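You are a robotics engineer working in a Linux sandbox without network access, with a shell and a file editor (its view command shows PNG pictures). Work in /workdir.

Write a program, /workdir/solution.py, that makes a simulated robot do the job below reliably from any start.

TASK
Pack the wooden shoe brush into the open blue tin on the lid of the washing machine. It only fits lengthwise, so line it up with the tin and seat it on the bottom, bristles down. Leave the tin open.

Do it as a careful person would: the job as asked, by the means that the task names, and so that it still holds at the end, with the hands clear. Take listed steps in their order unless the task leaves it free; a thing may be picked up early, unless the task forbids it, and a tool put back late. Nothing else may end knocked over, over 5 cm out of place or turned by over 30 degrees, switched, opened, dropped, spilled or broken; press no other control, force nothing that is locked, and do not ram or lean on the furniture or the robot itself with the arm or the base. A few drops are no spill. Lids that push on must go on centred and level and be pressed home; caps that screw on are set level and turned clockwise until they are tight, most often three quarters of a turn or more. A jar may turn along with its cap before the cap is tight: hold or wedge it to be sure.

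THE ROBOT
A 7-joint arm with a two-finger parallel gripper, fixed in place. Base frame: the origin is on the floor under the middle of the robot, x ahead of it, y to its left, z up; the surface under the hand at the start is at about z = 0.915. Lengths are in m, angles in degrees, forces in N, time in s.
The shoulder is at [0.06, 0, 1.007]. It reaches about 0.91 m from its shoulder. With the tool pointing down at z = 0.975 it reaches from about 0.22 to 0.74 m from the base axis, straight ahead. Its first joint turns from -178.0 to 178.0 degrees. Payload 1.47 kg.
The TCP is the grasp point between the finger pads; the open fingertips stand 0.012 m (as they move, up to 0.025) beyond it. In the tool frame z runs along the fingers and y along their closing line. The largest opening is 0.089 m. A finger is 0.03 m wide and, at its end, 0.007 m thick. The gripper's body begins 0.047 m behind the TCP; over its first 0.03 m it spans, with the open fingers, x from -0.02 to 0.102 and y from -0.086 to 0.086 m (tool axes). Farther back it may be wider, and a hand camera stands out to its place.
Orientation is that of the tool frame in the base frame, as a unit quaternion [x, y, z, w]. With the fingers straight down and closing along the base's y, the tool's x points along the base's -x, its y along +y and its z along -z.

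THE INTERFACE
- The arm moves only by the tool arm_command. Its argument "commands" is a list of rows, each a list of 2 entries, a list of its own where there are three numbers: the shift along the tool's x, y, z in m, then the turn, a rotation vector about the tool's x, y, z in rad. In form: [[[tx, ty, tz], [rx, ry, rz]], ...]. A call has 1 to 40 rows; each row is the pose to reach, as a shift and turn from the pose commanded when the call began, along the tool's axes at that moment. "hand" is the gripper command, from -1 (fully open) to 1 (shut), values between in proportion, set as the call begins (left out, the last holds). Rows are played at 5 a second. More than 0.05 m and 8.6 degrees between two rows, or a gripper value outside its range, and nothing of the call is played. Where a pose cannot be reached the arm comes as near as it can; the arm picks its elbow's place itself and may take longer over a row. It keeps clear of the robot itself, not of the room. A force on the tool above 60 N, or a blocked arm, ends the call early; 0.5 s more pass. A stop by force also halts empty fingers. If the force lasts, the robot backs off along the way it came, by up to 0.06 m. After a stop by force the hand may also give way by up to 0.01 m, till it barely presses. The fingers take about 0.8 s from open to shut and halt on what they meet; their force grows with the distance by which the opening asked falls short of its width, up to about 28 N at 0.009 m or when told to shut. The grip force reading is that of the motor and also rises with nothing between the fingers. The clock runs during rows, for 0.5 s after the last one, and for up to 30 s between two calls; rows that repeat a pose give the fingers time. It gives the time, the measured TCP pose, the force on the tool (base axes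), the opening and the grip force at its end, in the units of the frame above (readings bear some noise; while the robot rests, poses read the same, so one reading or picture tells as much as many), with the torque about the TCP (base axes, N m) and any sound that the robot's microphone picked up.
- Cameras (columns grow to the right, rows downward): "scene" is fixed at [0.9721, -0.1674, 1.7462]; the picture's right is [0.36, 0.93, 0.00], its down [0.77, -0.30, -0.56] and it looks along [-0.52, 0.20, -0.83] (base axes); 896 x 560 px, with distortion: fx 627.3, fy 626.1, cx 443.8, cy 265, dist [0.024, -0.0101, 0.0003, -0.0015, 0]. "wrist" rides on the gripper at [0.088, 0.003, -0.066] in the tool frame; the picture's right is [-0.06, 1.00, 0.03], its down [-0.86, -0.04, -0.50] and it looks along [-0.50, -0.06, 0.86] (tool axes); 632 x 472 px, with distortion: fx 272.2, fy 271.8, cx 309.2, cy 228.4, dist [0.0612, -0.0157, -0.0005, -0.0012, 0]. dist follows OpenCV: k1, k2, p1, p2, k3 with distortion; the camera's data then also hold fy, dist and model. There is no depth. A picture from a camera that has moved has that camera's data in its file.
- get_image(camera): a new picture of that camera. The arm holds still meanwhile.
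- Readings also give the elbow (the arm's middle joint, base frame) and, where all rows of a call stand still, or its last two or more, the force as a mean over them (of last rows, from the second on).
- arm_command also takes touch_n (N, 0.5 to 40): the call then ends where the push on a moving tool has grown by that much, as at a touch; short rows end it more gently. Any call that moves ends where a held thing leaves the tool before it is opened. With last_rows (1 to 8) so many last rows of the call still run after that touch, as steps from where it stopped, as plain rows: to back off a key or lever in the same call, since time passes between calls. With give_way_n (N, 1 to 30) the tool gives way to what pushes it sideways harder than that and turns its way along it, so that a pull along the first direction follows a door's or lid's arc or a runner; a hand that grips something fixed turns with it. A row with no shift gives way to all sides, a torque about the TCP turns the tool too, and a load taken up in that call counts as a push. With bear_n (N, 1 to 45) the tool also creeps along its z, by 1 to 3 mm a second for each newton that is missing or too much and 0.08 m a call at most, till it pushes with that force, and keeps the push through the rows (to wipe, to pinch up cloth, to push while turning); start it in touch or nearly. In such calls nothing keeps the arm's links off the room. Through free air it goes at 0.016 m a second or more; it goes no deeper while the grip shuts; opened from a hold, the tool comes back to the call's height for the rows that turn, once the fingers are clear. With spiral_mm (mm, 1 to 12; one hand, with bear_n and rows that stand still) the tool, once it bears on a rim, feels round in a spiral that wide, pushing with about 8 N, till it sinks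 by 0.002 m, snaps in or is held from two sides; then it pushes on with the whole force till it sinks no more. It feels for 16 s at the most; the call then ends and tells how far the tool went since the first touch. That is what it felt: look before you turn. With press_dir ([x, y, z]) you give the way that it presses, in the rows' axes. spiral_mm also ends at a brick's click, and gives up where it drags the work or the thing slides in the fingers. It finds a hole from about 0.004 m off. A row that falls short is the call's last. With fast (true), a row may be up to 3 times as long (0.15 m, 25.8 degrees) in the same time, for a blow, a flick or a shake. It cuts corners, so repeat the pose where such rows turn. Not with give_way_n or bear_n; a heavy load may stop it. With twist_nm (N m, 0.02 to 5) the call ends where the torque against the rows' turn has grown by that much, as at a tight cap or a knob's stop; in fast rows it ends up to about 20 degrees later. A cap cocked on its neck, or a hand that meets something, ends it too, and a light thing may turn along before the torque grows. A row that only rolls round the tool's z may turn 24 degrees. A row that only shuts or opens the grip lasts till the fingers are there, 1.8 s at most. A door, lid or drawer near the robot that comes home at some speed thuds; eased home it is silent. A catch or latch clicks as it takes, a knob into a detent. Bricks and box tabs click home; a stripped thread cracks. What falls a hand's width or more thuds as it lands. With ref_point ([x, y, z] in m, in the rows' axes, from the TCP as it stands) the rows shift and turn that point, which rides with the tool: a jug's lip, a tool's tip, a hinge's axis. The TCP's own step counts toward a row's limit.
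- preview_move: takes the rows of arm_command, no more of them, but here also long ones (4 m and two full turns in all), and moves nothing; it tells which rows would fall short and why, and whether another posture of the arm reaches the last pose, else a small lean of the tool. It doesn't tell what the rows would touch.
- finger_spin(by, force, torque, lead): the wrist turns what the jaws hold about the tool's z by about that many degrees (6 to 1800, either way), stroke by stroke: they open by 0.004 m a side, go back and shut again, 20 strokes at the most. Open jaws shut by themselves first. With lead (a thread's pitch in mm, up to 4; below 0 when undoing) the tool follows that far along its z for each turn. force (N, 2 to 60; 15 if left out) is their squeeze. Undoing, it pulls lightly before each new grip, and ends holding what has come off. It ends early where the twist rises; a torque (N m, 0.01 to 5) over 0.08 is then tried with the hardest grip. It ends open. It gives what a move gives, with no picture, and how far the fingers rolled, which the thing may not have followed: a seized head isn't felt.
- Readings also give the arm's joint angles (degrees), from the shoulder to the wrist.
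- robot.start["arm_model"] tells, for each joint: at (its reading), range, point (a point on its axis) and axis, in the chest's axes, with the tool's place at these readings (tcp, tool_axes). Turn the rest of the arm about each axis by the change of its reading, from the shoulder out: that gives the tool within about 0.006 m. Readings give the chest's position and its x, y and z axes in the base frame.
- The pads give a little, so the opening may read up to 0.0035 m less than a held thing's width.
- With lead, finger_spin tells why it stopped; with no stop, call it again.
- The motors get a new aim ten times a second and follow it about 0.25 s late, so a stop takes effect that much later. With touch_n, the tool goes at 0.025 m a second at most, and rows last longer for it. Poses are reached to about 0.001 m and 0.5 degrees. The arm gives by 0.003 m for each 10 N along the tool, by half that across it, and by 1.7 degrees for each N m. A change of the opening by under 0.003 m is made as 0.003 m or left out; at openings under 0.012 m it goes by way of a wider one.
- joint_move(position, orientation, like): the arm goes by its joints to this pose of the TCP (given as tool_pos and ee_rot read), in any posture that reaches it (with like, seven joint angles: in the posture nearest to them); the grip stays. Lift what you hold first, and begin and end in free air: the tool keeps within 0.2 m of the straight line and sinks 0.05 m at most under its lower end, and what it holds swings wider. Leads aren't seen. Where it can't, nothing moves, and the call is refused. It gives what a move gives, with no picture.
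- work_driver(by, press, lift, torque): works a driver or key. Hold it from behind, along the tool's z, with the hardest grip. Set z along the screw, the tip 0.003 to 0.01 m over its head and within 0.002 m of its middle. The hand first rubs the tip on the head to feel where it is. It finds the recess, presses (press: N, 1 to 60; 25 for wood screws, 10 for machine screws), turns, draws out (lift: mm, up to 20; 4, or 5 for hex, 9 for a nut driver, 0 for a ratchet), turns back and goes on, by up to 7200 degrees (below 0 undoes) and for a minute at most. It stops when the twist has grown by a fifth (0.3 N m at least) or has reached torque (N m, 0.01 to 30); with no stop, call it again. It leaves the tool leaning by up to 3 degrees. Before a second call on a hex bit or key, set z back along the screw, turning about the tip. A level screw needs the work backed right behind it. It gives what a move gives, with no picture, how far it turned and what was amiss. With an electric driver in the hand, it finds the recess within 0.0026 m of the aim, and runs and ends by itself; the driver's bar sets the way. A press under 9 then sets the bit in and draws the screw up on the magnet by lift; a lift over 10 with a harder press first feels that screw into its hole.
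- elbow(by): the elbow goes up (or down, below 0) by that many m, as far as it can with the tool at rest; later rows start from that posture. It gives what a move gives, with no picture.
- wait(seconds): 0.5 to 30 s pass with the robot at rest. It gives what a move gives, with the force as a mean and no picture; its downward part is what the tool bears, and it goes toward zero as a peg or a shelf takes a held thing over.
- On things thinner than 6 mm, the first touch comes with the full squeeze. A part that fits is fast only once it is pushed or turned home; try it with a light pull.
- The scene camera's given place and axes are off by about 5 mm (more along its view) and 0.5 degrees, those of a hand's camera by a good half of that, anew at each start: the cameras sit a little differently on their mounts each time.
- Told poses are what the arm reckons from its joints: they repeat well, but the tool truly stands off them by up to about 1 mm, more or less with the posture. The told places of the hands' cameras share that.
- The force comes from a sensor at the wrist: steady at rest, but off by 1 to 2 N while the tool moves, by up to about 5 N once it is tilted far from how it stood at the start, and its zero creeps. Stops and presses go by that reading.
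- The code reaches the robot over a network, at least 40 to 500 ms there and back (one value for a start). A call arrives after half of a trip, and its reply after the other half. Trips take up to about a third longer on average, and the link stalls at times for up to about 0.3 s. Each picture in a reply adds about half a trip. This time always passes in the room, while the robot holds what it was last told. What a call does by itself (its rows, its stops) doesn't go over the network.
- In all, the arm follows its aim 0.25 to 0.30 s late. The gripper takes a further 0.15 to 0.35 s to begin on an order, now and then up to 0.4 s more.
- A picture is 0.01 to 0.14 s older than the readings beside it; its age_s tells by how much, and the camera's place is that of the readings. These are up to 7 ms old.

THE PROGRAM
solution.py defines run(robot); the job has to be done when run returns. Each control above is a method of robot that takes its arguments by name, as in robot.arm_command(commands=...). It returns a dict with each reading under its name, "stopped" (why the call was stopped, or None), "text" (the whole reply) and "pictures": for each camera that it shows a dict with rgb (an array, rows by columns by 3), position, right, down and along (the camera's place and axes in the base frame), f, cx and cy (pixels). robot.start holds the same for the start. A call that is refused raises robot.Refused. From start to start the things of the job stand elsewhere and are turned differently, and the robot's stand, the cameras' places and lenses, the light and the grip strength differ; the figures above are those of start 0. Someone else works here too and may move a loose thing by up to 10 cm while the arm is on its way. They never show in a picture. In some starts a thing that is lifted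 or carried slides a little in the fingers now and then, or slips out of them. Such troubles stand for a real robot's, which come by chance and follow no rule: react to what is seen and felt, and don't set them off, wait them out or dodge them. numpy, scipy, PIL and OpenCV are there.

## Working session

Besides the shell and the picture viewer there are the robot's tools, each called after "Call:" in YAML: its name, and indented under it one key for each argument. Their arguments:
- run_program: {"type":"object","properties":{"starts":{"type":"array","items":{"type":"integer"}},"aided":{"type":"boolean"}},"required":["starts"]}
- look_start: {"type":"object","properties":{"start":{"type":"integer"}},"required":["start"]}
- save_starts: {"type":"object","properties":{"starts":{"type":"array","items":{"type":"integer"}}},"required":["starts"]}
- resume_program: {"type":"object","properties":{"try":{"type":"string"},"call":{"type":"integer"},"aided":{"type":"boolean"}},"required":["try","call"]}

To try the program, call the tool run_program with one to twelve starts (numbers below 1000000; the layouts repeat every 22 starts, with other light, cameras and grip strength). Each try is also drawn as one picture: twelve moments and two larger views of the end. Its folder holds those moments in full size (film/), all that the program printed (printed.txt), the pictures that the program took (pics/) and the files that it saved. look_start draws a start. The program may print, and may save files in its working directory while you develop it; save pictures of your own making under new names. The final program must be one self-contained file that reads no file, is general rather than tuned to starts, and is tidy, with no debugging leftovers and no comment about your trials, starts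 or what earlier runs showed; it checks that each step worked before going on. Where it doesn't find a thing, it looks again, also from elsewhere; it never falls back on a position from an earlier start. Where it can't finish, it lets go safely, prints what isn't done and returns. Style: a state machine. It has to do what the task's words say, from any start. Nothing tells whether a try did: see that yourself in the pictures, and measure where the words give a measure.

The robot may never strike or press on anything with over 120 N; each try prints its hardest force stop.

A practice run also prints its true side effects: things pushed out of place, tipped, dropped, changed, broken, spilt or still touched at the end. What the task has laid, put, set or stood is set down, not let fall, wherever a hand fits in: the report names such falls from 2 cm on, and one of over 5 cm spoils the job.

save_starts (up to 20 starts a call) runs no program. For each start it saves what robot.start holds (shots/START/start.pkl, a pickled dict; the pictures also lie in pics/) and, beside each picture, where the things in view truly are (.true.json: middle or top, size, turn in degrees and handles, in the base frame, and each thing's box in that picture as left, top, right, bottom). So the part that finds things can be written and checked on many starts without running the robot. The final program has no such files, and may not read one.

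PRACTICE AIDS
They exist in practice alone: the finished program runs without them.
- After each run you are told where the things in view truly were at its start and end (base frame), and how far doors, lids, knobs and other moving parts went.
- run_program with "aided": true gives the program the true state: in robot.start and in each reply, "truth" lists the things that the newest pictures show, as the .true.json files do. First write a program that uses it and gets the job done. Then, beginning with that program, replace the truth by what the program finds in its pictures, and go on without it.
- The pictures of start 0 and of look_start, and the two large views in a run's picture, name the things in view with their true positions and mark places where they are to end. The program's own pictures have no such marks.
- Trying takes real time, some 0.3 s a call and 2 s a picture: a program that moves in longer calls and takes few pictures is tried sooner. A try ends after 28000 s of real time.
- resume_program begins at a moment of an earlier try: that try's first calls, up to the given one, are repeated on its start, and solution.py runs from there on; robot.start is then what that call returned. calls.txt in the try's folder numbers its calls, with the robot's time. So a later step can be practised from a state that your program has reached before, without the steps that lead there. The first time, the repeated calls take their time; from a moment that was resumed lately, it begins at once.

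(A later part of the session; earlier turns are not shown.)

```bash
cd /workdir && cat src/d_planning.py
```

```text
# ---------------------------------------------------------------- the arm's reach and bulk

SHOULDER = np.array([0.06, 0.0, 1.007])
UPPER_ARM, FOREARM, ELBOW_OFFSET, WRIST_OFFSET, HAND_LENGTH = 0.2977, 0.3512, 0.0775, 0.076, 0.247
SHORTEST_SPAN, LONGEST_SPAN = 0.22, UPPER_ARM + FOREARM - 0.005
FULL_OPENING = 0.089
BRUSH_WIDTH = 0.042


def posture(tools):
    """The wrist's place and the forearm's direction for tool poses, with the elbow up."""
    along = tools[:, :3, 2]
    hub = tools[:, :3, 3] - HAND_LENGTH * along - SHOULDER
    forearm = unit(hub * (1, 1, 0))
    for _ in range(3):
        wrist = hub - WRIST_OFFSET * unit(forearm - along * dot(forearm, along)[:, None])
        span = norm(wrist)
        bend = np.arccos(np.clip((span ** 2 + FOREARM ** 2 - UPPER_ARM ** 2) / (2 * span * FOREARM), -1, 1))
        slope = (np.arcsin(wrist[:, 2] / span) - bend - np.arcsin(ELBOW_OFFSET / FOREARM))[:, None]
        forearm = unit(wrist * (1, 1, 0)) * np.cos(slope) + UP * np.sin(slope)
    return wrist + SHOULDER, forearm


def reachable(tools, spare=0.0, bend=15):
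    """Whether the arm takes these poses with its elbow and wrist bent and its last joint off its limits."""
    wrist, forearm = posture(tools)
    span = norm(wrist - SHOULDER)
    outward = unit(np.cross(np.cross(tools[:, :3, 2], forearm), tools[:, :3, 2]))
    return ((span > SHORTEST_SPAN + spare) & (span < LONGEST_SPAN - spare)
            & (angle_between(forearm, tools[:, :3, 2]) > bend) & (angle_between(outward, tools[:, :3, 0]) < 135))


def within_reach(tool):
    """The tool pose, drawn in toward the shoulder as far as the arm's length demands."""
    inward = unit((SHOULDER - tool[:3, 3]) * (1, 1, 0))
    tools = shift(*np.outer(inward, np.arange(0, 0.3, 0.003))) @ tool
    return tools[np.argmax(norm(posture(tools)[0] - SHOULDER) < LONGEST_SPAN - 0.004)]


def fingertip(opening):
    """How far the fingertips, which swing on links, stand beyond the TCP."""
    return np.sqrt(0.0547 ** 2 - (opening / 2 - 0.0095) ** 2) - 0.03


def hand_boxes(opening, held=None):
    """Fingers, knuckles, body, camera and what is held, in the tool frame."""
    half, tip = opening / 2, fingertip(opening)
    knuckle = min(half + 0.049, 0.086)
    slant = np.eye(4)
    slant[1, 2] = -1
    finger = np.array([box((-0.0155, half, tip - 0.009), (0.0155, half + 0.007, tip)),
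                       box((-0.0155, half, tip - 0.04), (0.0155, half + 0.0135, tip - 0.009)),
                       shift(0, half + 0.0135, tip - 0.0375) @ slant @ box((-0.02, -0.012, -0.0355), (0.02, 0, 0))])
    body = [box((-0.02, -knuckle, -0.1), (0.02, knuckle, tip - 0.073)),
            box((-0.045, -0.055, -0.27), (0.045, 0.055, -0.077)),
            box((-0.08, -0.03, -0.14), (-0.045, 0.03, -0.077)),
            box((0.045, -0.022, -0.14), (0.106, 0.022, -0.047))]
    return np.array([*finger, *turn(z=180) @ finger, *body, *(held.boxes() if held else [])])


def arm_boxes(tools):
    """Forearm, elbow and the bow of the wrist for tool poses."""
    wrist, forearm = posture(tools)
    upright = frames(wrist, forearm, unit(np.cross(UP, forearm)))
    rolled = frames(wrist, forearm, unit(np.cross(forearm, tools[:, :3, 2])))
    return np.stack([upright @ box((-0.36, -0.05, -0.05), (0.05, 0.05, 0.05)),
                     upright @ box((-0.4, -0.1, -0.135), (-0.27, 0.08, 0.05)),
                     rolled @ box((-0.16, -0.105, -0.045), (0.05, 0.0, 0.045))], axis=1)


class Room:
    """What the arm keeps clear of: the surface, the machine's console, the wall with its shelf, and the things."""

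    def __init__(self, surface, console, things):
        self.surface = surface
        fixed = [box((0.3, -1, surface - 0.2), (1.2, 1, surface + 0.004)),
                 box((console, -1, surface), (1.3, 1, surface + 0.07)),
                 shift(console, 0, surface + 0.07) @ turn(y=24) @ box((0, -1, 0), (0.2, 1, 0.25)),
                 box((0, -0.8, surface), (1.2, -0.46, 1.8)),
                 box((0, -0.8, 1.41), (1.2, -0.33, 1.8))]
        self.boxes = np.vstack([fixed] + [thing.boxes() for thing in things if thing])

    def clearance(self, tools, hand, with_surface=True):
        moving = np.concatenate([tools[:, None] @ hand, arm_boxes(tools)], axis=1)
        return separation(moving[:, :, None], self.boxes if with_surface else self.boxes[1:]).min(axis=(1, 2))


# ---------------------------------------------------------------- planning

STANDOFF = 0.06
CARRY_HEIGHT = 0.035
SEAT = 0.0035  # so far off the middle of the tin, toward the hinge, the fingers have room beside the brush
TIPPING_ROLL = 58  # set down with this roll, the brush settles on its next face
TIPPING_OPENING = 0.045


def plan_route(start, goal, room, hand, height_cost):
    """Stops on a short way to the goal that keeps its distance from everything."""
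    ends = np.array([start, goal])
    at_ends = room.clearance(ends, hand) - 0.002

    def is_clear(a, b):
        tools = line([a, b], 0.015, 5)
        away = norm(tools[:, None, :3, 3] - ends[:, :3, 3])
        needed = np.minimum((at_ends + 0.15 * away).min(axis=1), 0.019)
        return reachable(tools, -0.002).all() and np.all(room.clearance(tools, hand) >= needed)

    def cost(stops):
        points = np.array([start, *stops, goal])[:, :3, 3]
        heights = (points[1:, 2] + points[:-1, 2]) / 2 - room.surface
        return norm(np.diff(points, axis=0)) @ (1 + height_cost * heights ** 2)

    if is_clear(start, goal):
        return [goal]
    sidesteps = [np.eye(4), *sidestep(np.arange(0, 360, 45), 0.12)]
    steps = [shift(z=rise) @ aside for rise in (0, 0.025, 0.05, 0.1, 0.16) for aside in sidesteps]
    exits, entries = ([stop for stop in map(within_reach, steps @ end) if is_clear(end, stop)] for end in ends)
    for stops in sorted(itertools.product(exits, entries), key=cost):
        if is_clear(*stops):
            return [*stops, goal]
    raise Trouble("there is no clear way for the arm")


def hold(flip, pitch=0.0, offset=0.0, roll=0.0, twist=0.0):
    """Tool poses in the brush's frame, with the ends of the fingers on the sides of the block."""
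    return (shift(offset, 0, 0.032) @ turn(z=twist) @ turn(x=roll) @ turn(y=pitch) @ turn(z=flip)
            @ FINGERS_DOWN @ shift(z=0.007 - fingertip(BRUSH_WIDTH)))


def is_handy(grip):
    """Whether a grip, the tool's pose in the brush's frame, is from above, near the middle and not too deep."""
    offset, _, depth = apply(grip, fingertip(BRUSH_WIDTH) * UP)
    return angle_between(grip[:3, 2], -UP) < 22 and abs(offset) < 0.018 and 0.021 < depth < 0.033


def packing_path(tin, grip):
    """Tool poses from above the tin to just below its bottom, or None if this grip won't do.

    On the way in, the hand leans more and more away from the lid, which its knuckle would otherwise meet.
    """
    if not is_handy(grip):
        return None
    lean = 11.5 + 0.08 * angle_between(grip[:3, 2], -UP)
    stages = [(-0.003, 0.108, 0.3), (-0.001, 0.058, 0.6), (0.003, 0.037, 1.0), (SEAT, 0.024, 1.0)]
    across, height, share = np.transpose(stages)
    way = tin.pose @ shift(0, across, height) @ turn(x=lean * share) @ shift(z=-0.025)
    paths = [way @ turn(z=flip) @ grip for flip in (0, 180)]
    outward = tin.pose[:3, 3] - SHOULDER
    return max((path for path in paths if reachable(path).all()), key=lambda path: path[0, :3, 0] @ outward,
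               default=None)


def grasp_options(brush, tin):
    """Reachable tool poses on the brush from which it can be laid flat, each with a cost."""
    options = combinations((0, 180), range(-60, 61, 5), (-0.036, -0.024, -0.012, 0, 0.012, 0.024, 0.036),
                           range(-18, 19, 6), range(-40, 41, 10))
    tools = brush.pose @ hold(*options.T)
    usable = angle_between(tools[:, :3, 2], -UP) < 55
    usable[usable] = reachable(tools[usable], 0.004) & reachable(tools[usable] @ shift(z=-STANDOFF), 0.002)
    options, tools = options[usable], tools[usable]
    farther, hand = replace(tin, pose=shift(0.008) @ tin.pose), hand_boxes(BRUSH_WIDTH)

    @lru_cache(maxsize=None)
    def detour(*key):
        if extent(hold(*key) @ hand, -UP).max() > -0.004:
            return np.inf
        return 4 * (packing_path(farther, hold(*key)) is None) + abs(brush.lying) / 30

    costs = norm(options[:, 1:] / (25, 0.025, 10, 18)) ** 2 + 0.3 * (1 - tools[:, 0, 0])
    return [(cost + detour(*option[:3]), brush, tool) for cost, option, tool in zip(costs, options, tools)]


def plan_grasp(brush, tin, room):
    """The most natural grasp that is clear: the brush in the frame that it is taken by, tool pose and opening."""
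    options = [option for framed in brush.framings() for option in grasp_options(framed, tin)]
    way_in = shift(z=np.linspace(-STANDOFF, 0, 3))
    hands = {opening: hand_boxes(opening) for opening in (FULL_OPENING, 0.066, 0.054, 0.048)}
    best, best_cost = None, np.inf
    for own_cost, framed, tool in sorted(options, key=lambda option: option[0])[:3000]:
        for opening, hand in hands.items():
            cost = own_cost + 30 * (FULL_OPENING - opening)
            if cost < best_cost:
                clearance = room.clearance(tool @ way_in, hand).min()
                cost += (max(0.01 - clearance, 0) / 0.004) ** 2
                if clearance > -0.001 and cost < best_cost:
                    best, best_cost = (framed, tool, opening), cost
    return best


def plan_drag(brush, tin, room, is_free):
    """A pose of the shut fingers on top of the brush, and a slide that takes it to where it can be grasped."""
    middle, place = brush.middle(), tin.pose[:3, 3]
    if tin.surrounds(middle):
        skew = (heading(tin.pose[:3, 0]) - heading(brush.pose[:3, 0]) + 90) % 180 - 90
        slides = [shift(*(place + SEAT * tin.pose[:3, 1])[:2]) @ turn(z=skew) @ shift(*-middle[:2])]
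    else:
        way = heading(middle - place if tin.surrounds(middle, 0.1) else SHOULDER - middle)
        slides = sorted(sidestep(way + np.array([0, 40, -40, 80, -80]), 0.04),
                        key=lambda slide: not is_free(apply(slide @ slide, middle[None]))[0])
    top = shift(*apply(brush.pose, brush.block().mean(axis=0))[:2], extent(brush.boxes(), UP).max())
    options = combinations((0, 0.02, -0.02, 0.04, -0.04), (0, 0.005, -0.005, 0.01, -0.01), range(0, 360, 30), range(-60, 61, 5))
    along, across, spin, lean = options[np.argsort(norm(options / (0.01, 0.005, np.inf, 20)))].T
    tools = (top @ turn(z=heading(brush.pose[:3, 0])) @ shift(along, across) @ turn(z=spin) @ turn(x=lean)
             @ FINGERS_DOWN @ shift(z=-fingertip(0)))
    hand = hand_boxes(0)
    for slide, tool in itertools.product(slides, tools[reachable(tools, 0.004)]):
        stops = np.array([shift(z=CARRY_HEIGHT) @ tool, tool, slide @ tool])
        if reachable(stops).all() and room.clearance(stops, hand).min() > 0.002:
            return tool, slide
    raise Trouble("the brush lies where the hand cannot get at it")


def stance(held, roll):
    """The tool's pose over a spot where it sets the held brush down with a roll, as low as the knuckles allow."""
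    tool = brush_roll(roll) @ inverse(held.pose)
    lowest = max(-apply(brush_roll(roll), np.vstack([held.block(), held.bristles()]))[:, 2].min(),
                 extent(tool @ hand_boxes(TIPPING_OPENING), -UP).max() + 0.002)
    return shift(z=lowest) @ tool


def parking_spots(held, roll, here, tin, room, is_free):
    """Free spots where the held brush can be set down and then gripped well, the nearest first."""
    x, y, yaw = combinations(np.arange(0.42, 0.76, 0.02), np.arange(-0.32, 0.33, 0.02), range(0, 360, 30)).T
    spots = shift(x, y, room.surface) @ turn(z=yaw)
    tools = spots @ stance(held, roll)
    costs = (norm(tools[:, :3, 3] - here[:3, 3]) + 0.001 * angle_between(tools[:, :3, 0], here[:3, 0])
             + 2 * np.maximum(norm(spots[:, :2, 3] - SHOULDER[:2]) - 0.64, 0))
    grips = [hold(*key) for key in combinations((0, 180), (0, -10, 10, -20, 20))]
    grips = [grip for grip in grips if packing_path(tin, grip) is not None] or grips
    footprint = combinations(np.linspace(-0.075, 0.075, 11), np.linspace(-1, 1, 11) * (0.09 if roll else 0.045), [0])
    open_hand = hand_boxes(FULL_OPENING)

    def is_roomy(tool):
        tools = tool @ shift(z=[0, -STANDOFF])
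        return reachable(tools, 0.008, bend=35).all() and room.clearance(tools, open_hand, with_surface=False).min() > 0.012

    for index in np.argsort(costs):
        spot, tool = spots[index], tools[index]
        if is_free(apply(spot, footprint)).all() and is_roomy(tool) and any(is_roomy(spot @ grip) for grip in grips):
            yield spot
```

```bash
cd /workdir && cat src/e_job.py
```

```text
# ---------------------------------------------------------------- the robot

class Arm:
    def __init__(self, robot):
        self.robot = robot
        self.reading = robot.start
        self.camera_offset = np.zeros(3)

    @property
    def pose(self):
        pose = shift(*self.reading["tool_pos"])
        pose[:3, :3] = Rotation.from_quat(self.reading["ee_rot"]).as_matrix()
        return pose

    @property
    def opening(self):
        return self.reading["grip_width"]

    def calibrate_camera(self):
        """Finds where the hand camera truly sits from how it sees the open fingers."""
        spread = dict(x=0.003, y=0.003, z=0.003, roll=0.3, pitch=0.3, yaw=0.3)
        seen, support = refine(Fingertips(self.pose, self.opening), [self.picture()], spread, (35, 20, 10, 5, 3, 3))
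        if support > 0.6:
            self.camera_offset -= (inverse(self.pose) @ seen.pose)[:3, 3]
        return support > 0.6

    def picture(self, camera="wrist"):
        picture = self.robot.get_image(camera=camera)["pictures"][camera]
        return View(picture, self.pose[:3, :3] @ self.camera_offset) if camera == "wrist" else View(picture)

    def look(self):
        """What the hand camera sees past the fingers."""
        return self.picture().without(self.pose @ hand_boxes(self.opening)[:6])

    def unfold(self, tool):
        """Goes to a pose with the elbow straight up and the last joint in the middle of its range."""
        self.reading = self.robot.joint_move(position=tool[:3, 3].tolist(),
                                             orientation=Rotation.from_matrix(tool[:3, :3]).as_quat().tolist(),
                                             like=[float(heading(tool[:3, 3] - SHOULDER)), 0, 0, 90, 0, 70, 0])

    def straighten_elbow(self):
        """Brings the elbow back up where it has drifted to one side."""
        if abs(self.reading["joint angles"][2]) > 15:
            with suppress(self.robot.Refused):
                self.reading = self.robot.elbow(by=0.1)

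    def move(self, stops, step, angle_step, **options):
        """Moves through the stops, by so much in each row. Tells whether it got to the last one."""
        tools = line([self.pose, *stops], step, angle_step)
        for first in range(0, len(tools), 40):
            rows = [[move[:3, 3].tolist(), np.radians(rotation_vector(move)).tolist()]
                    for move in inverse(self.pose) @ tools[first:first + 40]]
            self.reading = self.robot.arm_command(commands=rows, **options)
            if self.reading["stopped"]:
                return False
        return near(self.pose, tools[-1], 0.006, 3)

    def set_opening(self, opening):
        hand = float(np.clip(1 - 2 * opening / FULL_OPENING, -1, 1))
        self.reading = self.robot.arm_command(commands=[[[0, 0, 0], [0, 0, 0]]] * 2, hand=hand)


# ---------------------------------------------------------------- the job

class Job:
    """A state machine: each state is a method that does one step, checks it and returns the next state."""

    MOST_VISITS = 30
    NUDGES = (0.0, 0.0, 0.002, -0.002, 0.004, -0.004)

    def __init__(self, robot):
        self.robot = robot
        self.arm = Arm(robot)
        self.surface = 0.925
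        self.console = 0.9
        self.is_free = None
        self.tin = None
        self.brush = None  # where it lies
        self.tumbled = False  # whether it lies in, on or against the tin
        self.held = None  # the brush in the tool frame, while it is gripped
        self.askew = False  # whether the fingers have caught it across its edges
        self.target = None
        self.path = None
        self.rim_touches = 0

    def run(self):
        state, visits, setbacks = self.prepare, Counter(), Counter()
        while state:
            visits[state] += 1
            if visits[state] > self.MOST_VISITS:
                return self.give_up(f"the step '{state.__name__}' keeps failing")
            try:
                state = state()
            except Slipped:
                state = self.recover
            except (Trouble, self.robot.Refused) as trouble:
                setbacks[state] += 1
                if setbacks[state] > 2:
                    return self.give_up(trouble)
                state = self.recover

    # ---- states

    def prepare(self):
        self.arm.set_opening(FULL_OPENING)
        scene = self.arm.picture("scene")
        self.tin, self.brush = self.detect_tin(scene), self.detect_brush(scene)
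        landmarks = [thing.pose[:3, 3] for thing in (self.tin, self.brush) if thing] or [SHOULDER + (0.6, 0, 0)]
        self.is_free = free_space(scene, self.surface, landmarks)
        calibrated = self.arm.calibrate_camera()
        for side in (0.0, 0.15, -0.15):
            self.arm.unfold(shift(z=0.06) @ self.lookout((0.5, side)))
            if calibrated or self.arm.calibrate_camera():
                break
        return self.find_tin

    def find_tin(self):
        """Measures the tin, and with it the height of the surface, from two sides."""
        self.tin = self.tin or self.search(self.detect_tin)
        if not self.tin:
            raise Trouble("the tin is nowhere to be seen")
        place = self.tin.pose[:2, 3]
        baseline = 0.15 if self.held else 0.07
        views = [self.look_down_on(place + (0, side)) for side in (-baseline, baseline)]
        guesses = [self.tin, *filter(None, map(self.detect_tin, views))]
        self.tin = best_fit(guesses, views, dict(x=0.02, y=0.02, z=0.01, yaw=10, scale=0.003, lid_angle=5))
        if not self.tin or norm(self.tin.pose[:2, 3] - place) > 0.06:
            return self.find_tin
        self.surface = self.tin.pose[2, 3]
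        return self.carry if self.held else self.find_brush

    def find_brush(self):
        """Looks down on the brush. Where none is seen lying free, it may have tumbled at the tin."""
        self.brush = self.brush or self.search(self.detect_brush)
        if not self.brush:
            return self.survey
        place = self.brush.middle()
        self.brush, self.tumbled = self.detect_brush(self.look_down_on(place[:2])), False
        if self.tin.surrounds(self.brush.middle(), 0.06) if self.brush else self.tin.surrounds(place, 0.12):
            return self.survey
        if not self.brush or norm((self.brush.middle() - place)[:2]) > 0.09:
            return self.find_brush
        self.console = max(self.console, extent(self.brush.boxes(), np.array([1, 0, 0])).max() + 0.02)
        return self.approach

    def survey(self):
        """Looks at the tin from three sides for a brush that lies in it, on it or against it."""
        views = [self.look_down_on(self.tin.pose[:2, 3] - (0.03, 0), slant) for slant in (-32, 0, 32)]
        self.tin = best_fit([self.tin], views, dict(x=0.01, y=0.01, z=0.001, yaw=4))
        if not self.tin:
            return self.find_tin
        self.brush, self.tumbled = detect_tumbled(views, self.tin), True
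        if not self.brush:
            raise Trouble("the brush is nowhere to be seen")
        return self.verify if self.is_packed(self.brush, tilt=22) else self.approach

    def approach(self):
        plan = plan_grasp(self.brush, self.tin, self.room())
        if not plan:
            return self.drag
        self.brush, self.target, opening = plan
        if opening < self.arm.opening - 0.003:
            self.arm.set_opening(opening)
        self.travel(self.target @ shift(z=-STANDOFF))
        self.arm.set_opening(opening)
        seen = self.see_brush_again()
        if not seen:
            return self.find_brush
        still_there = near(seen.pose, self.brush.pose, 0.006, 4)
        self.target = seen.pose @ inverse(self.brush.pose) @ self.target
        self.brush = seen
        return self.grasp if still_there else self.approach

    def drag(self):
        """Slides a brush that cannot be grasped under the fingertips to where it can."""
        tool, slide = plan_drag(self.brush, self.tin, Room(self.surface, self.console, [self.tin]), self.is_free)
        self.arm.set_opening(0)
        self.travel(shift(z=CARRY_HEIGHT) @ tool)
        if not self.glide([shift(z=-0.012) @ tool], 0.002, touch_n=2) and near(self.arm.pose, tool, 0.012, 3):
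            self.glide([slide @ self.arm.pose], 0.002, bear_n=3, press_dir=(-self.arm.pose[2, :3]).tolist())
            self.brush = replace(self.brush, pose=slide @ self.brush.pose)
        self.glide([within_reach(shift(z=STANDOFF) @ self.arm.pose)], 0.008)
        return self.find_brush

    def grasp(self):
        self.glide([self.target], 0.004, touch_n=4)
        seen = self.see_brush_again()
        if seen and near(seen.pose, self.brush.pose, 0.005, 6) and near(self.arm.pose, self.target, 0.004, 3):
            opening = self.arm.opening
            self.arm.set_opening(0)
            if 0.027 < self.arm.opening < opening - 0.002:
                self.held, self.brush = replace(seen, pose=inverse(self.arm.pose) @ seen.pose), None
                self.askew = abs(self.held.pose[1, 1]) < 0.99 and self.arm.opening > BRUSH_WIDTH + 0.001
                return self.lift
            self.arm.set_opening(opening)
        self.glide([self.target @ shift(z=-STANDOFF)], 0.01)
        self.brush = seen or self.brush
        return self.find_brush

    def lift(self):
        rise = CARRY_HEIGHT
        if self.tin.surrounds(self.carried().middle()):
            rise = max(self.tin.rim + 0.025 - self.height_of(self.carried()), rise)
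        self.glide([within_reach(shift(z=rise) @ self.arm.pose)], 0.008)
        return self.carry if self.measure_grip(self.arm.look()) else self.park

    def carry(self):
        self.path = packing_path(self.tin, inverse(self.held.pose))
        if self.path is None or self.held.lying or self.askew:
            return self.park
        self.travel(self.path[0])
        return self.align

    def park(self):
        """Sets the brush down on a free spot within easy reach, rolled toward its bristles, to take it anew."""
        can_tip = is_handy(inverse(self.held.pose)) and not self.askew
        rolls = {0: [], 90: [-1], -90: [1], 180: [1, -1]}[self.held.lying] if can_tip else []
        choices = ((spot, roll) for roll in [TIPPING_ROLL * way for way in rolls] + [0]
                   for spot in parking_spots(self.held, roll, self.arm.pose, self.tin, self.room(), self.is_free))
        spot, roll = next(choices, (None, None))
        if spot is None:
            raise Trouble("there is no free spot for the brush")
        self.travel(within_reach(shift(z=CARRY_HEIGHT) @ spot @ stance(self.held, roll)))
        self.measure_grip(self.arm.look())
        self.glide(shift(z=[0.015, -0.012]) @ within_reach(spot @ stance(self.held, roll)), 0.002, touch_n=3)
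        if roll:
            self.let_go(self.arm.opening + 0.003)
            self.glide([shift(*self.arm.pose[:2, 2] * -0.035) @ self.arm.pose], 0.003)
            self.brush = replace(self.brush.framings()[0], pose=spot)
        else:
            self.let_go(0.066)
        self.glide([within_reach(self.arm.pose @ shift(z=-STANDOFF))], 0.01)
        return self.find_brush

    def align(self):
        """Sees the brush and the tin in one picture, and lines them up."""
        view = self.arm.look()
        self.measure_grip(view)
        self.tin = best_fit([self.tin], [view.without(self.carried().boxes())], dict(x=0.01, y=0.01, z=0.0005, yaw=4))
        if not self.tin:
            return self.find_tin
        self.path = packing_path(self.tin, inverse(self.held.pose))
        in_line = self.path is not None and near(self.arm.pose, self.path[0], 0.005, 3)
        return self.insert if in_line else self.carry

    def insert(self):
        """Lowers the brush until it touches. Where that is the rim, it tries again a little farther along."""
        nudge = self.NUDGES[self.rim_touches % len(self.NUDGES)]
        self.path = shift(*self.tin.pose[:3, 0] * nudge) @ self.path
        self.glide(self.path[:1], 0.002)
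        self.glide(self.path[1:], 0.0025, touch_n=3)
        self.measure_grip(self.arm.look())
        if self.height_of(self.carried()) < self.tin.floor + 0.005:
            return self.release
        self.rim_touches += 1
        self.back_out_of_tin()
        return self.align

    def release(self):
        self.let_go(self.arm.opening + 0.005)
        self.back_out_of_tin()
        return self.verify

    def verify(self):
        views = [self.arm.look(), self.look_down_on(self.tin.pose[:2, 3])]
        self.tin = best_fit([self.tin], views, dict(x=0.01, y=0.01, z=0.001, yaw=4, lid_angle=3))
        if not self.tin:
            return self.find_tin
        x, y, _ = apply(self.brush.pose, 0.025 * UP)
        flat = shift(x, y, self.surface + self.tin.floor) @ turn(z=heading(self.brush.pose[:3, 0]))
        seen = best_fit([replace(self.brush, pose=flat)], views, dict(x=0.005, y=0.01, z=0.005, roll=3, pitch=5, yaw=5))
        return self.finish if seen and self.is_packed(seen) else self.find_brush

    def recover(self):
        """Draws back from whatever went wrong and takes stock."""
        pose = self.arm.pose
        rise = np.clip(self.surface + 0.13 - pose[2, 3], 0.0, 0.08)
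        self.glide([within_reach(shift(z=rise) @ pose)], 0.005, touch_n=8)
        return self.find_tin

    def finish(self):
        print("Done: the brush lies in the open tin, bristles down.")

    def give_up(self, reason):
        if self.held and self.tin:
            with suppress(Trouble, self.robot.Refused):
                self.park()
        with suppress(Trouble, self.robot.Refused):
            if self.held:
                self.glide([shift(z=-self.height_of(self.carried()) - 0.005) @ self.arm.pose], 0.003, touch_n=3)
                self.let_go(self.arm.opening + 0.006)
            self.travel(self.lookout(self.arm.pose[:2, 3]))
        print(f"Not done: the brush is not known to be seated in the tin, because {reason}.")

    # ---- moving

    def room(self):
        return Room(self.surface, self.console, (self.tin, self.brush))

    def glide(self, stops, step, angle_step=3, **options):
        arrived = self.arm.move(stops, step, angle_step, **options)
        if self.held and not arrived:
            self.arm.set_opening(0)
        if self.held and self.arm.opening < 0.025:
            self.brush, self.held = self.carried(), None
            raise Slipped()
        return arrived

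    def travel(self, goal):
        hand = hand_boxes(self.arm.opening, self.held)
        step, height_cost = (0.018, 300) if self.held else (0.03, 0)
        for stop in plan_route(self.arm.pose, goal, self.room(), hand, height_cost):
            if not near(self.arm.pose, stop, 0.001, 0.3) and not self.glide([stop], step, 7):
                raise Trouble("the arm was held up on its way")

    def back_out_of_tin(self):
        way_out = [tool for tool in self.path[::-1] if tool[2, 3] > self.arm.pose[2, 3] + 0.005]
        if way_out and not self.glide(way_out, 0.005):
            raise Trouble("the hand was held up in the tin")

    def let_go(self, opening):
        self.brush, self.held = self.carried(), None
        self.arm.set_opening(opening)

    # ---- looking

    def lookout(self, place, slant=0):
        """A tool pose above all things, from which the camera looks down on a place, straight or from one side."""
        outward = np.array([place[0], max(place[1], -0.32)]) - SHOULDER[:2]
        height = 0.21 if self.held or slant else 0.17
        return (shift(*SHOULDER[:2], self.surface + 0.04) @ turn(z=heading(outward)) @ turn(x=slant)
                @ shift(np.clip(norm(outward) - 0.06, 0.38, 0.71), 0, height) @ turn(y=-30) @ FINGERS_DOWN)

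    def look_down_on(self, place, slant=0):
        hand = hand_boxes(FULL_OPENING, self.held)
        while abs(slant) > 3 and self.room().clearance(self.lookout(place, slant)[None], hand) < 0.025:
            slant *= 0.8
        self.travel(self.lookout(place, slant))
        self.arm.straighten_elbow()
        if not self.held and self.arm.opening < FULL_OPENING - 0.003:
            self.arm.set_opening(FULL_OPENING)
        return self.arm.look()

    def search(self, detector):
        """Looks for a thing with both cameras: from here, from higher up, and then from all round."""
        here = self.arm.pose
        above = within_reach(shift(z=max(self.surface + 0.21 - here[2, 3], 0)) @ here)
        for stop in [here, above, *map(self.lookout, combinations((0.5, 0.8), (0.25, 0.0, -0.25)))]:
            self.travel(stop)
            thing = detector(self.arm.look()) or detector(self.arm.picture("scene"))
            if thing:
                return thing
        return None

    def detect_tin(self, view):
        return detect([Tin(shift(z=self.surface))], view, dict(x=0.02, y=0.02, z=0.003, yaw=10, lid_angle=3))

    def detect_brush(self, view):
        postures = [Brush(shift(z=self.surface), lying) for lying in (0, 90, 180)]
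        spread = dict(x=0.02, y=0.02, z=0.001, yaw=10, scale=0.005, taper=0.003)
        return detect(postures[:1], view, spread, 0.8) or detect(postures, view, spread, 0.45)

    def see_brush_again(self):
        """Measures the brush anew from near by. Of a tumbled one too little may show for that."""
        view = self.arm.look()
        if self.tumbled:
            body = self.brush.pose @ brush_roll(self.brush.lying)
            shown = agreement(body[None], Brush(np.eye(4)).skin(300), self.tin, view, rewards(view, self.tin))
            return self.brush if shown > -0.02 else None
        spread = dict(x=0.01, y=0.01, z=0.001, roll=8 if abs(self.brush.lying) == 90 else 0.1, yaw=5, taper=0.003)
        return best_fit([self.brush], [view], spread, (25, 14, 9, 5, 3, 3))

    def measure_grip(self, view):
        """Finds how the brush sits between the fingers, which as a rule turn it square to their faces."""
        along = unit(self.held.pose[:3, 0] * (1, 0, 1))
        middle = apply(self.held.pose, 0.03 * UP) * (1, 0, 1)
        across = np.array([0, np.sign(self.held.pose[1, 1]), 0])
        square = frames(middle[None], along[None], across[None])[0] @ shift(z=-0.03)
        play = 6 if self.askew else 0.5
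        spread = dict(x=0.005, y=0.001 * play, z=0.005, roll=play, pitch=3, yaw=play, taper=0.001)
        held = best_fit([replace(self.held, pose=self.arm.pose @ square)], [view], spread, (35, 20, 10, 5, 3, 3))
        if held:
            self.held = replace(held, pose=inverse(self.arm.pose) @ held.pose)
        return held is not None

    def carried(self):
        return replace(self.held, pose=self.arm.pose @ self.held.pose)

    def height_of(self, brush):
        return -extent(brush.boxes(), -UP).max() - self.surface

    def is_packed(self, brush, tilt=10):
        upright = not brush.lying and angle_between(brush.pose[:3, 2], UP) < tilt
        return upright and self.tin.surrounds(brush.middle()) and brush.pose[2, 3] < self.surface + self.tin.floor + 0.009


def run(robot):
    Job(robot).run()
```

```bash
cd /workdir && cat hook.py ed.py dev.py exp2.py e2a.py lg.sh t9.py; ls runs | tail -60
```

```text
# ---- development hook
import pickle, functools, traceback
_L=[]; _V=[]; _J=[None]
def _log(*a): _L.append(' '.join(str(x) for x in a))
def _f(p): return f"[{p[0,3]:.4f} {p[1,3]:.4f} {p[2,3]:.4f} yaw {heading(p[:3,0]):.1f} tilt {angle_between(np.abs(p[:3,2]),UP):.1f}]"
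def _truth(r):
    o=''
    for t in r.get('truth') or []:
        if t['name'] in('shoe brush','laces tin') and 'centre' in t: o+=f" {t['name'][-5:]}:{t['centre'][:2]} z{t['foot_top_z'][0]} y{t['yaw']} t{t['tilt']}"
    return o
class _R:
    def __init__(s,r): s.r=r; s.start=r.start; s.Refused=r.Refused; s.n=0
    def __getattr__(s,n):
        def call(**k):
            s.n+=1
            try: o=getattr(s.r,n)(**k)
            except s.Refused as e: _log('   REFUSED',n,e); raise
            if n=='get_image':
                j=_J[0]; _V.append((s.n,o['pictures'],j.arm.pose,j.arm.camera_offset.copy(),o.get('truth'),{a:getattr(j,a) and vars(getattr(j,a)) for a in('tin','brush','held')},j.surface)); _log(f"   {s.n} pic {k['camera']}",_truth(o))
            else:
                p=shift(*o['tool_pos']); p[:3,:3]=Rotation.from_quat(o['ee_rot']).as_matrix()
                _log(f"   {s.n} t{o['time']:.0f} {len(k.get('commands',[]))}r",{a:round(b,2) for a,b in k.items() if a in('hand','touch_n')} or '',_f(p),'w',o['grip_width'],'F',o['force'],'j',[round(x) for x in o['joint angles']],(o['stopped'] or '')[:70],_truth(o))
            return o
        return call
def _wrap(n):
    f=getattr(Job,n)
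    @functools.wraps(f)
    def g(s):
        _J[0]=s; _log('STATE',n); s.__dict__.setdefault('trail',[]).append(n)
        try: return f(s)
        except Exception as e: _log('  EXC',repr(e)); s.trail.append('!'+type(e).__name__); raise
        finally: _log('  =>',*(f"{a} {_f(getattr(s,a).pose)} {getattr(getattr(s,a),'lying','')}" for a in('tin','brush','held') if getattr(s,a)), 'carried '+_f(s.carried().pose) if s.held else '')
    setattr(Job,n,g)
for _n in 'prepare find_tin find_brush survey approach drag grasp lift carry park align insert release verify recover'.split(): _wrap(_n)
_refine=refine
def refine(t,v,s,r):
    o,su=_refine(t,v,s,r); _log('     fit',type(t).__name__,_f(o.pose),f'sup {su:.2f} cov {min(coverage(o,x) for x in v):.2f}',{k:round(float(x),4) for k,x in vars(o).items() if k!='pose'}); return o,su
def run(robot):
    j=Job(_R(robot)); _J[0]=j
    try:
        if 'setup' in globals(): setup(j)
        j.run()
    except Exception: print(traceback.format_exc())
    finally:
        print(' '.join(j.trail).replace('prepare ','').replace('find_tin','T').replace('find_brush','B').replace('approach','A').replace('grasp','G').replace('lift','L').replace('carry','C').replace('recover','R').replace('survey','S'),f"t={j.arm.reading['time']:.0f}")
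        open('log.txt','w').write('\n'.join(_L)+'\n'); pickle.dump(_V,open('views.pkl','wb'))
class F:
    def __init__(s,n): s.n='/workdir/'+n; s.s=open(s.n).read()
    def rep(s,a,b):
        assert s.s.count(a)==1,(s.s.count(a),a)
        s.s=s.s.replace(a,b); s.w(); return s
    def between(s,a,b,new):
        i=s.s.index(a); j=s.s.index(b,i) if b else len(s.s); s.s=s.s[:i]+new+s.s[j:]; s.w(); return s
    def w(s): open(s.n,'w').write(s.s)
G=lambda:F('src/a_geometry.py'); M=lambda:F('src/b_models.py'); C=lambda:F('src/c_vision.py'); P=lambda:F('src/d_planning.py'); J=lambda:F('src/e_job.py')
import pickle,json,numpy as np,cv2
def shot(i):
    s=pickle.load(open(f'shots/{i}/start.pkl','rb')); t=[]
    for j in (i,i%22,i%22+22):
        for c in ('scene','wrist'):
            try: t+=json.load(open(f'shots/{j}/pics/000_{c}.true.json'))['things']
            except Exception: pass
    return s,t
def get(t,n):
    r=[x for x in t if x['name']==n]
    if not r: return None
    r=r[0]
    z=r['foot_top_z'][0] if 'foot_top_z' in r else r['top'][2]-.002
    return np.array([*r.get('centre',r.get('top'))[:2],z]),r['yaw']
def draw(S,view,things,k=1):
    im=(np.clip(view.rgb*.8,0,1)**.7*255).astype(np.uint8)[...,::-1].copy()
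    im=cv2.resize(im,None,fx=k,fy=k,interpolation=cv2.INTER_CUBIC)
    for th in things:
        w,p,n=S.outline(th,view); o=S.edge_offsets(view,th.colour,p,n,3)
        for q,e in zip(p,o):
            cv2.circle(im,tuple(np.round(((q+.5)*k-.5)*8).astype(int)),8,(0,255,0) if abs(e)<1 else (0,255,255) if np.isfinite(e) else (0,0,255),-1,cv2.LINE_AA,3)
    return im
def mont(ims,n,f='m.png'):
    h,w=ims[0].shape[:2]; ims=[cv2.resize(i,(w,h)) for i in ims]
    while len(ims)%n: ims.append(ims[0]*0)
    cv2.imwrite(f,np.vstack([np.hstack(ims[r:r+n]) for r in range(0,len(ims),n)]))
def joint(S,items,shape,iters=5,reaches=(14,9,5,3,3)):
    """items: [thing,views,spread]; shape: dict name->sigma"""
    names=list(shape); sc=np.array(list(shape.values())); d=np.zeros(len(names))
    for it in range(iters):
        H=np.eye(len(names)); g=d.copy(); outs=[]
        for th0,views,spread in items:
            base=S.adjusted(th0,zip(names,d*sc)); th,su=S.refine(base,views,spread,reaches); outs.append((th,su))
            if su<.4: continue
            M=[]
            for v in views:
                w,p,n=S.outline(th,v); o=S.edge_offsets(v,th.colour,p,n,4); k=np.isfinite(o); M.append((v,w[k],(p+o[:,None]*n)[k],n[k]))
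            def res(t):
                V=S.apply(t.pose,np.vstack(t.parts())); return np.concatenate([((v.project(w@V)-e)*n).sum(1) for v,w,e,n in M])
            r=res(th); W=.5/np.sqrt(1+(r/1.)**2)
            J=lambda D: np.array([(res(S.adjusted(th,{k:s*.01}))-r)/.01*W for k,s in D.items()]).T
            A,B=J(spread),J(shape)
            rel=S.inverse(base.pose)@th.pose; cur=dict(zip(('x','y','z','roll','pitch','yaw'),[*rel[:3,3],*S.rotation_vector(rel)]))
            u=np.array([(cur[k] if k in cur else getattr(th,k)-getattr(base,k))/s for k,s in spread.items()])
            Ai=np.linalg.inv(A.T@A+np.eye(len(u))); 
            H+=B.T@B-B.T@A@Ai@A.T@B; g+=B.T@(r*W)-B.T@A@Ai@(A.T@(r*W)+u)
        d-=np.linalg.solve(H,g)
    print({k:round(float(getattr(items[0][0],k)+x),5) for k,x in zip(names,d*sc)},np.round(np.sqrt(np.diag(np.linalg.inv(H)))*sc*1e3,2))
    return outs
def tool(l):
    from scipy.spatial.transform import Rotation
    T=np.eye(4); T[:3,3]=l['tool_pos']; T[:3,:3]=Rotation.from_quat(l['ee_rot']).as_matrix(); return T
def views(run):
    import vis as S
    out={}
    for n,pics,pose,off,truth,things,surf in pickle.load(open(f'runs/{run}/views.pkl','rb')):
        (c,p),=pics.items()
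        th={k:v and (S.Tin if k=='tin' else S.Brush)(**v) for k,v in things.items()}
        out[n]=dict(pic=p,cam=c,pose=pose,off=pose[:3,:3]@off if c=='wrist' else np.zeros(3),truth=truth,surface=surf,**th)
    return out
def V(d):
    import vis as S
    return S.View(d['pic'],d['off'])
def openings(run):
    import re
    w=.0888; o={}
    for l in open(f'runs/{run}/log.txt'):
        m=re.match(r'\s+(\d+) (t\d|pic)',l)
        if m:
            k=re.search(r' w ([\d.]+)',l)
            if k: w=float(k[1])
            o[int(m[1])]=w
    return o
_views=views
def views(run):
    D=_views(run); o=openings(run)
    for n,d in D.items(): d['w']=o[n]
    return D
def V(d):
    import vis as S
    v=S.View(d['pic'],d['off'])
    return v.without(d['pose']@S.hand_boxes(d['w'])[:6]) if d['cam']=='wrist' else v
def tru(d,name):
    r=[x for x in d['truth'] or [] if x['name']==name and 'centre' in x]; return r[0] if r else None

def pic(run,n):
    import glob
    f,=glob.glob(f'runs/{run}/pics/{n:03d}_*.png'); d=json.load(open(f[:-3]+'json')); d['rgb']=cv2.imread(f)[...,::-1]; return d
def wire(S,v,b,c,k=2,size=330):
    im=draw(S,v,[],k)
    if b:
        for part,col in ((b.block(),(0,255,0)),(b.bristles(),(0,0,255))):
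            cv2.polylines(im,[cv2.convexHull((((v.project(S.apply(b.pose,part))+.5)*k-.5)*8).astype(np.int32))],True,col,1,cv2.LINE_AA,3)
    c=v.project(np.array(c)[None])[0]
    return cv2.getRectSubPix(im,(size,size),(k*float(c[0]),k*float(c[1])))

def _tb(j,name='shoe brush'):
    for cam in (None,'scene'):
        r=j.arm.reading if cam is None else j.robot.get_image(camera=cam)
        t=[t for t in r['truth'] if t['name']==name and 'centre' in t]
        if t: return t[0]
def _rel(j,p,yaw):
    q=apply(inverse(j.tin.pose),np.array(p))*1e3
    return f"({q[0]:.0f},{q[1]:.0f},{q[2]:.0f}) y{(yaw-heading(j.tin.pose[:3,0])+90)%180-90:.0f}"
def setup(j):
    rng=np.random.default_rng(int(abs(j.robot.start['tool_pos'][0])*1e5)+SEED)
    left=[DROPS]; insert=j.insert
    def drop():
        if not left[0]: return insert()
        left[0]-=1
        d=offset(rng)
        if d[2,3]<0:
            P=line(j.path,.004,3); j.glide([j.path[0]],.003); j.glide([p for p in P if p[2,3]>j.path[0][2,3]+d[2,3]] or [j.path[0]],.008)
        else: j.glide([within_reach(j.tin.pose@d@inverse(j.tin.pose)@j.arm.pose)],.018,7)
        j.brush,j.held=j.carried(),None
        j.arm.set_opening(.052); j.arm.set_opening(0)
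        j.glide([within_reach(shift(z=.03)@j.arm.pose)],.02); j.robot.get_image(camera='wrist'); j.arm.set_opening(0)
        t=_tb(j); j.trail.append(f"\nDROP#{j.robot.n} {np.round(d[:3,3]*1e3)} -> "+(f"{_rel(j,t['centre'],t['yaw'])} t{t['tilt']}" if t else '?'))
        return j.recover
    drop.__name__='insert'; j.insert=drop
    j.MOST_VISITS=VISITS
SEED=0; DROPS=4; VISITS=8
def offset(rng): return shift(z=-rng.uniform(0,.05))
#!/bin/bash
# compact log: lg.sh run
grep -v "fit " /workdir/runs/$1/log.txt | sed 's/ F \[[^]]*\]//; s/ s tin:/ T/; s/  *brush:/ B/; s/stopped in row [0-9]*: the force on the tool changed by as much as was as[ked]*/TOUCH/; s/: the held thing left the tool; the commanded pose is/ SLIP/; s/yaw /y/; s/tilt /t/' | grep -v " pic \|=>" | if [ -n "$2" ]; then cat; else sed 's/ j \[[^]]*\]//'; fi | tr -d ",'" | sed 's/^ *//; s/STATE //' | cut -c1-200
from dev import *
import vis as S, time
from vis import *
np.set_printoptions(precision=1,suppress=True)
ims=[]
for r,n0 in (('010_start10',28),('010_start16',28),('010_start20',27),('011_start9',29),('011_start4',28),('011_start6',33),('011_start11',36)):
    D=views(r); ns=[n for n in D if n>n0 and D[n]['cam']=='wrist'][2:5]
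    vs=[V(D[n]) for n in ns]; tin=D[ns[-1]]['tin']; t0=time.time(); b=detect_tumbled(vs,tin); t=tru(D[ns[0]],'shoe brush')
    o=f'{r} score {detect_tumbled.score*1e3:.2f} {time.time()-t0:.1f}s '
    if b: o+=f"err {(b.middle()-t['centre'])*1e3} tilt {angle_between((b.pose@brush_roll(b.lying))[:3,2],UP):.0f}/{t['tilt']} yaw {heading(b.pose[:3,0]):.0f}/{t['yaw']} lying {b.lying}"
    print(o)
    ims+=[wire(S,v,b,tin.pose[:3,3]+[0,0,.05]) for v in vs[1:]]
mont(ims[:12],4)
003_start10
003_start7
003_start9
004_start4
004_start6
005_start19
005_start4
005_start9
006_start0
006_start13
006_start18
007_start1
007_start14
007_start15
007_start17
007_start19
007_start21
008_start12
008_start16
008_start19
008_start20
008_start26
008_start29
008_start4
008_start7
009_start100
009_start101
009_start102
010_start10
010_start12
010_start16
010_start20
011_start11
011_start4
011_start6
011_start9
012_start9
013_start9
014_start10
```

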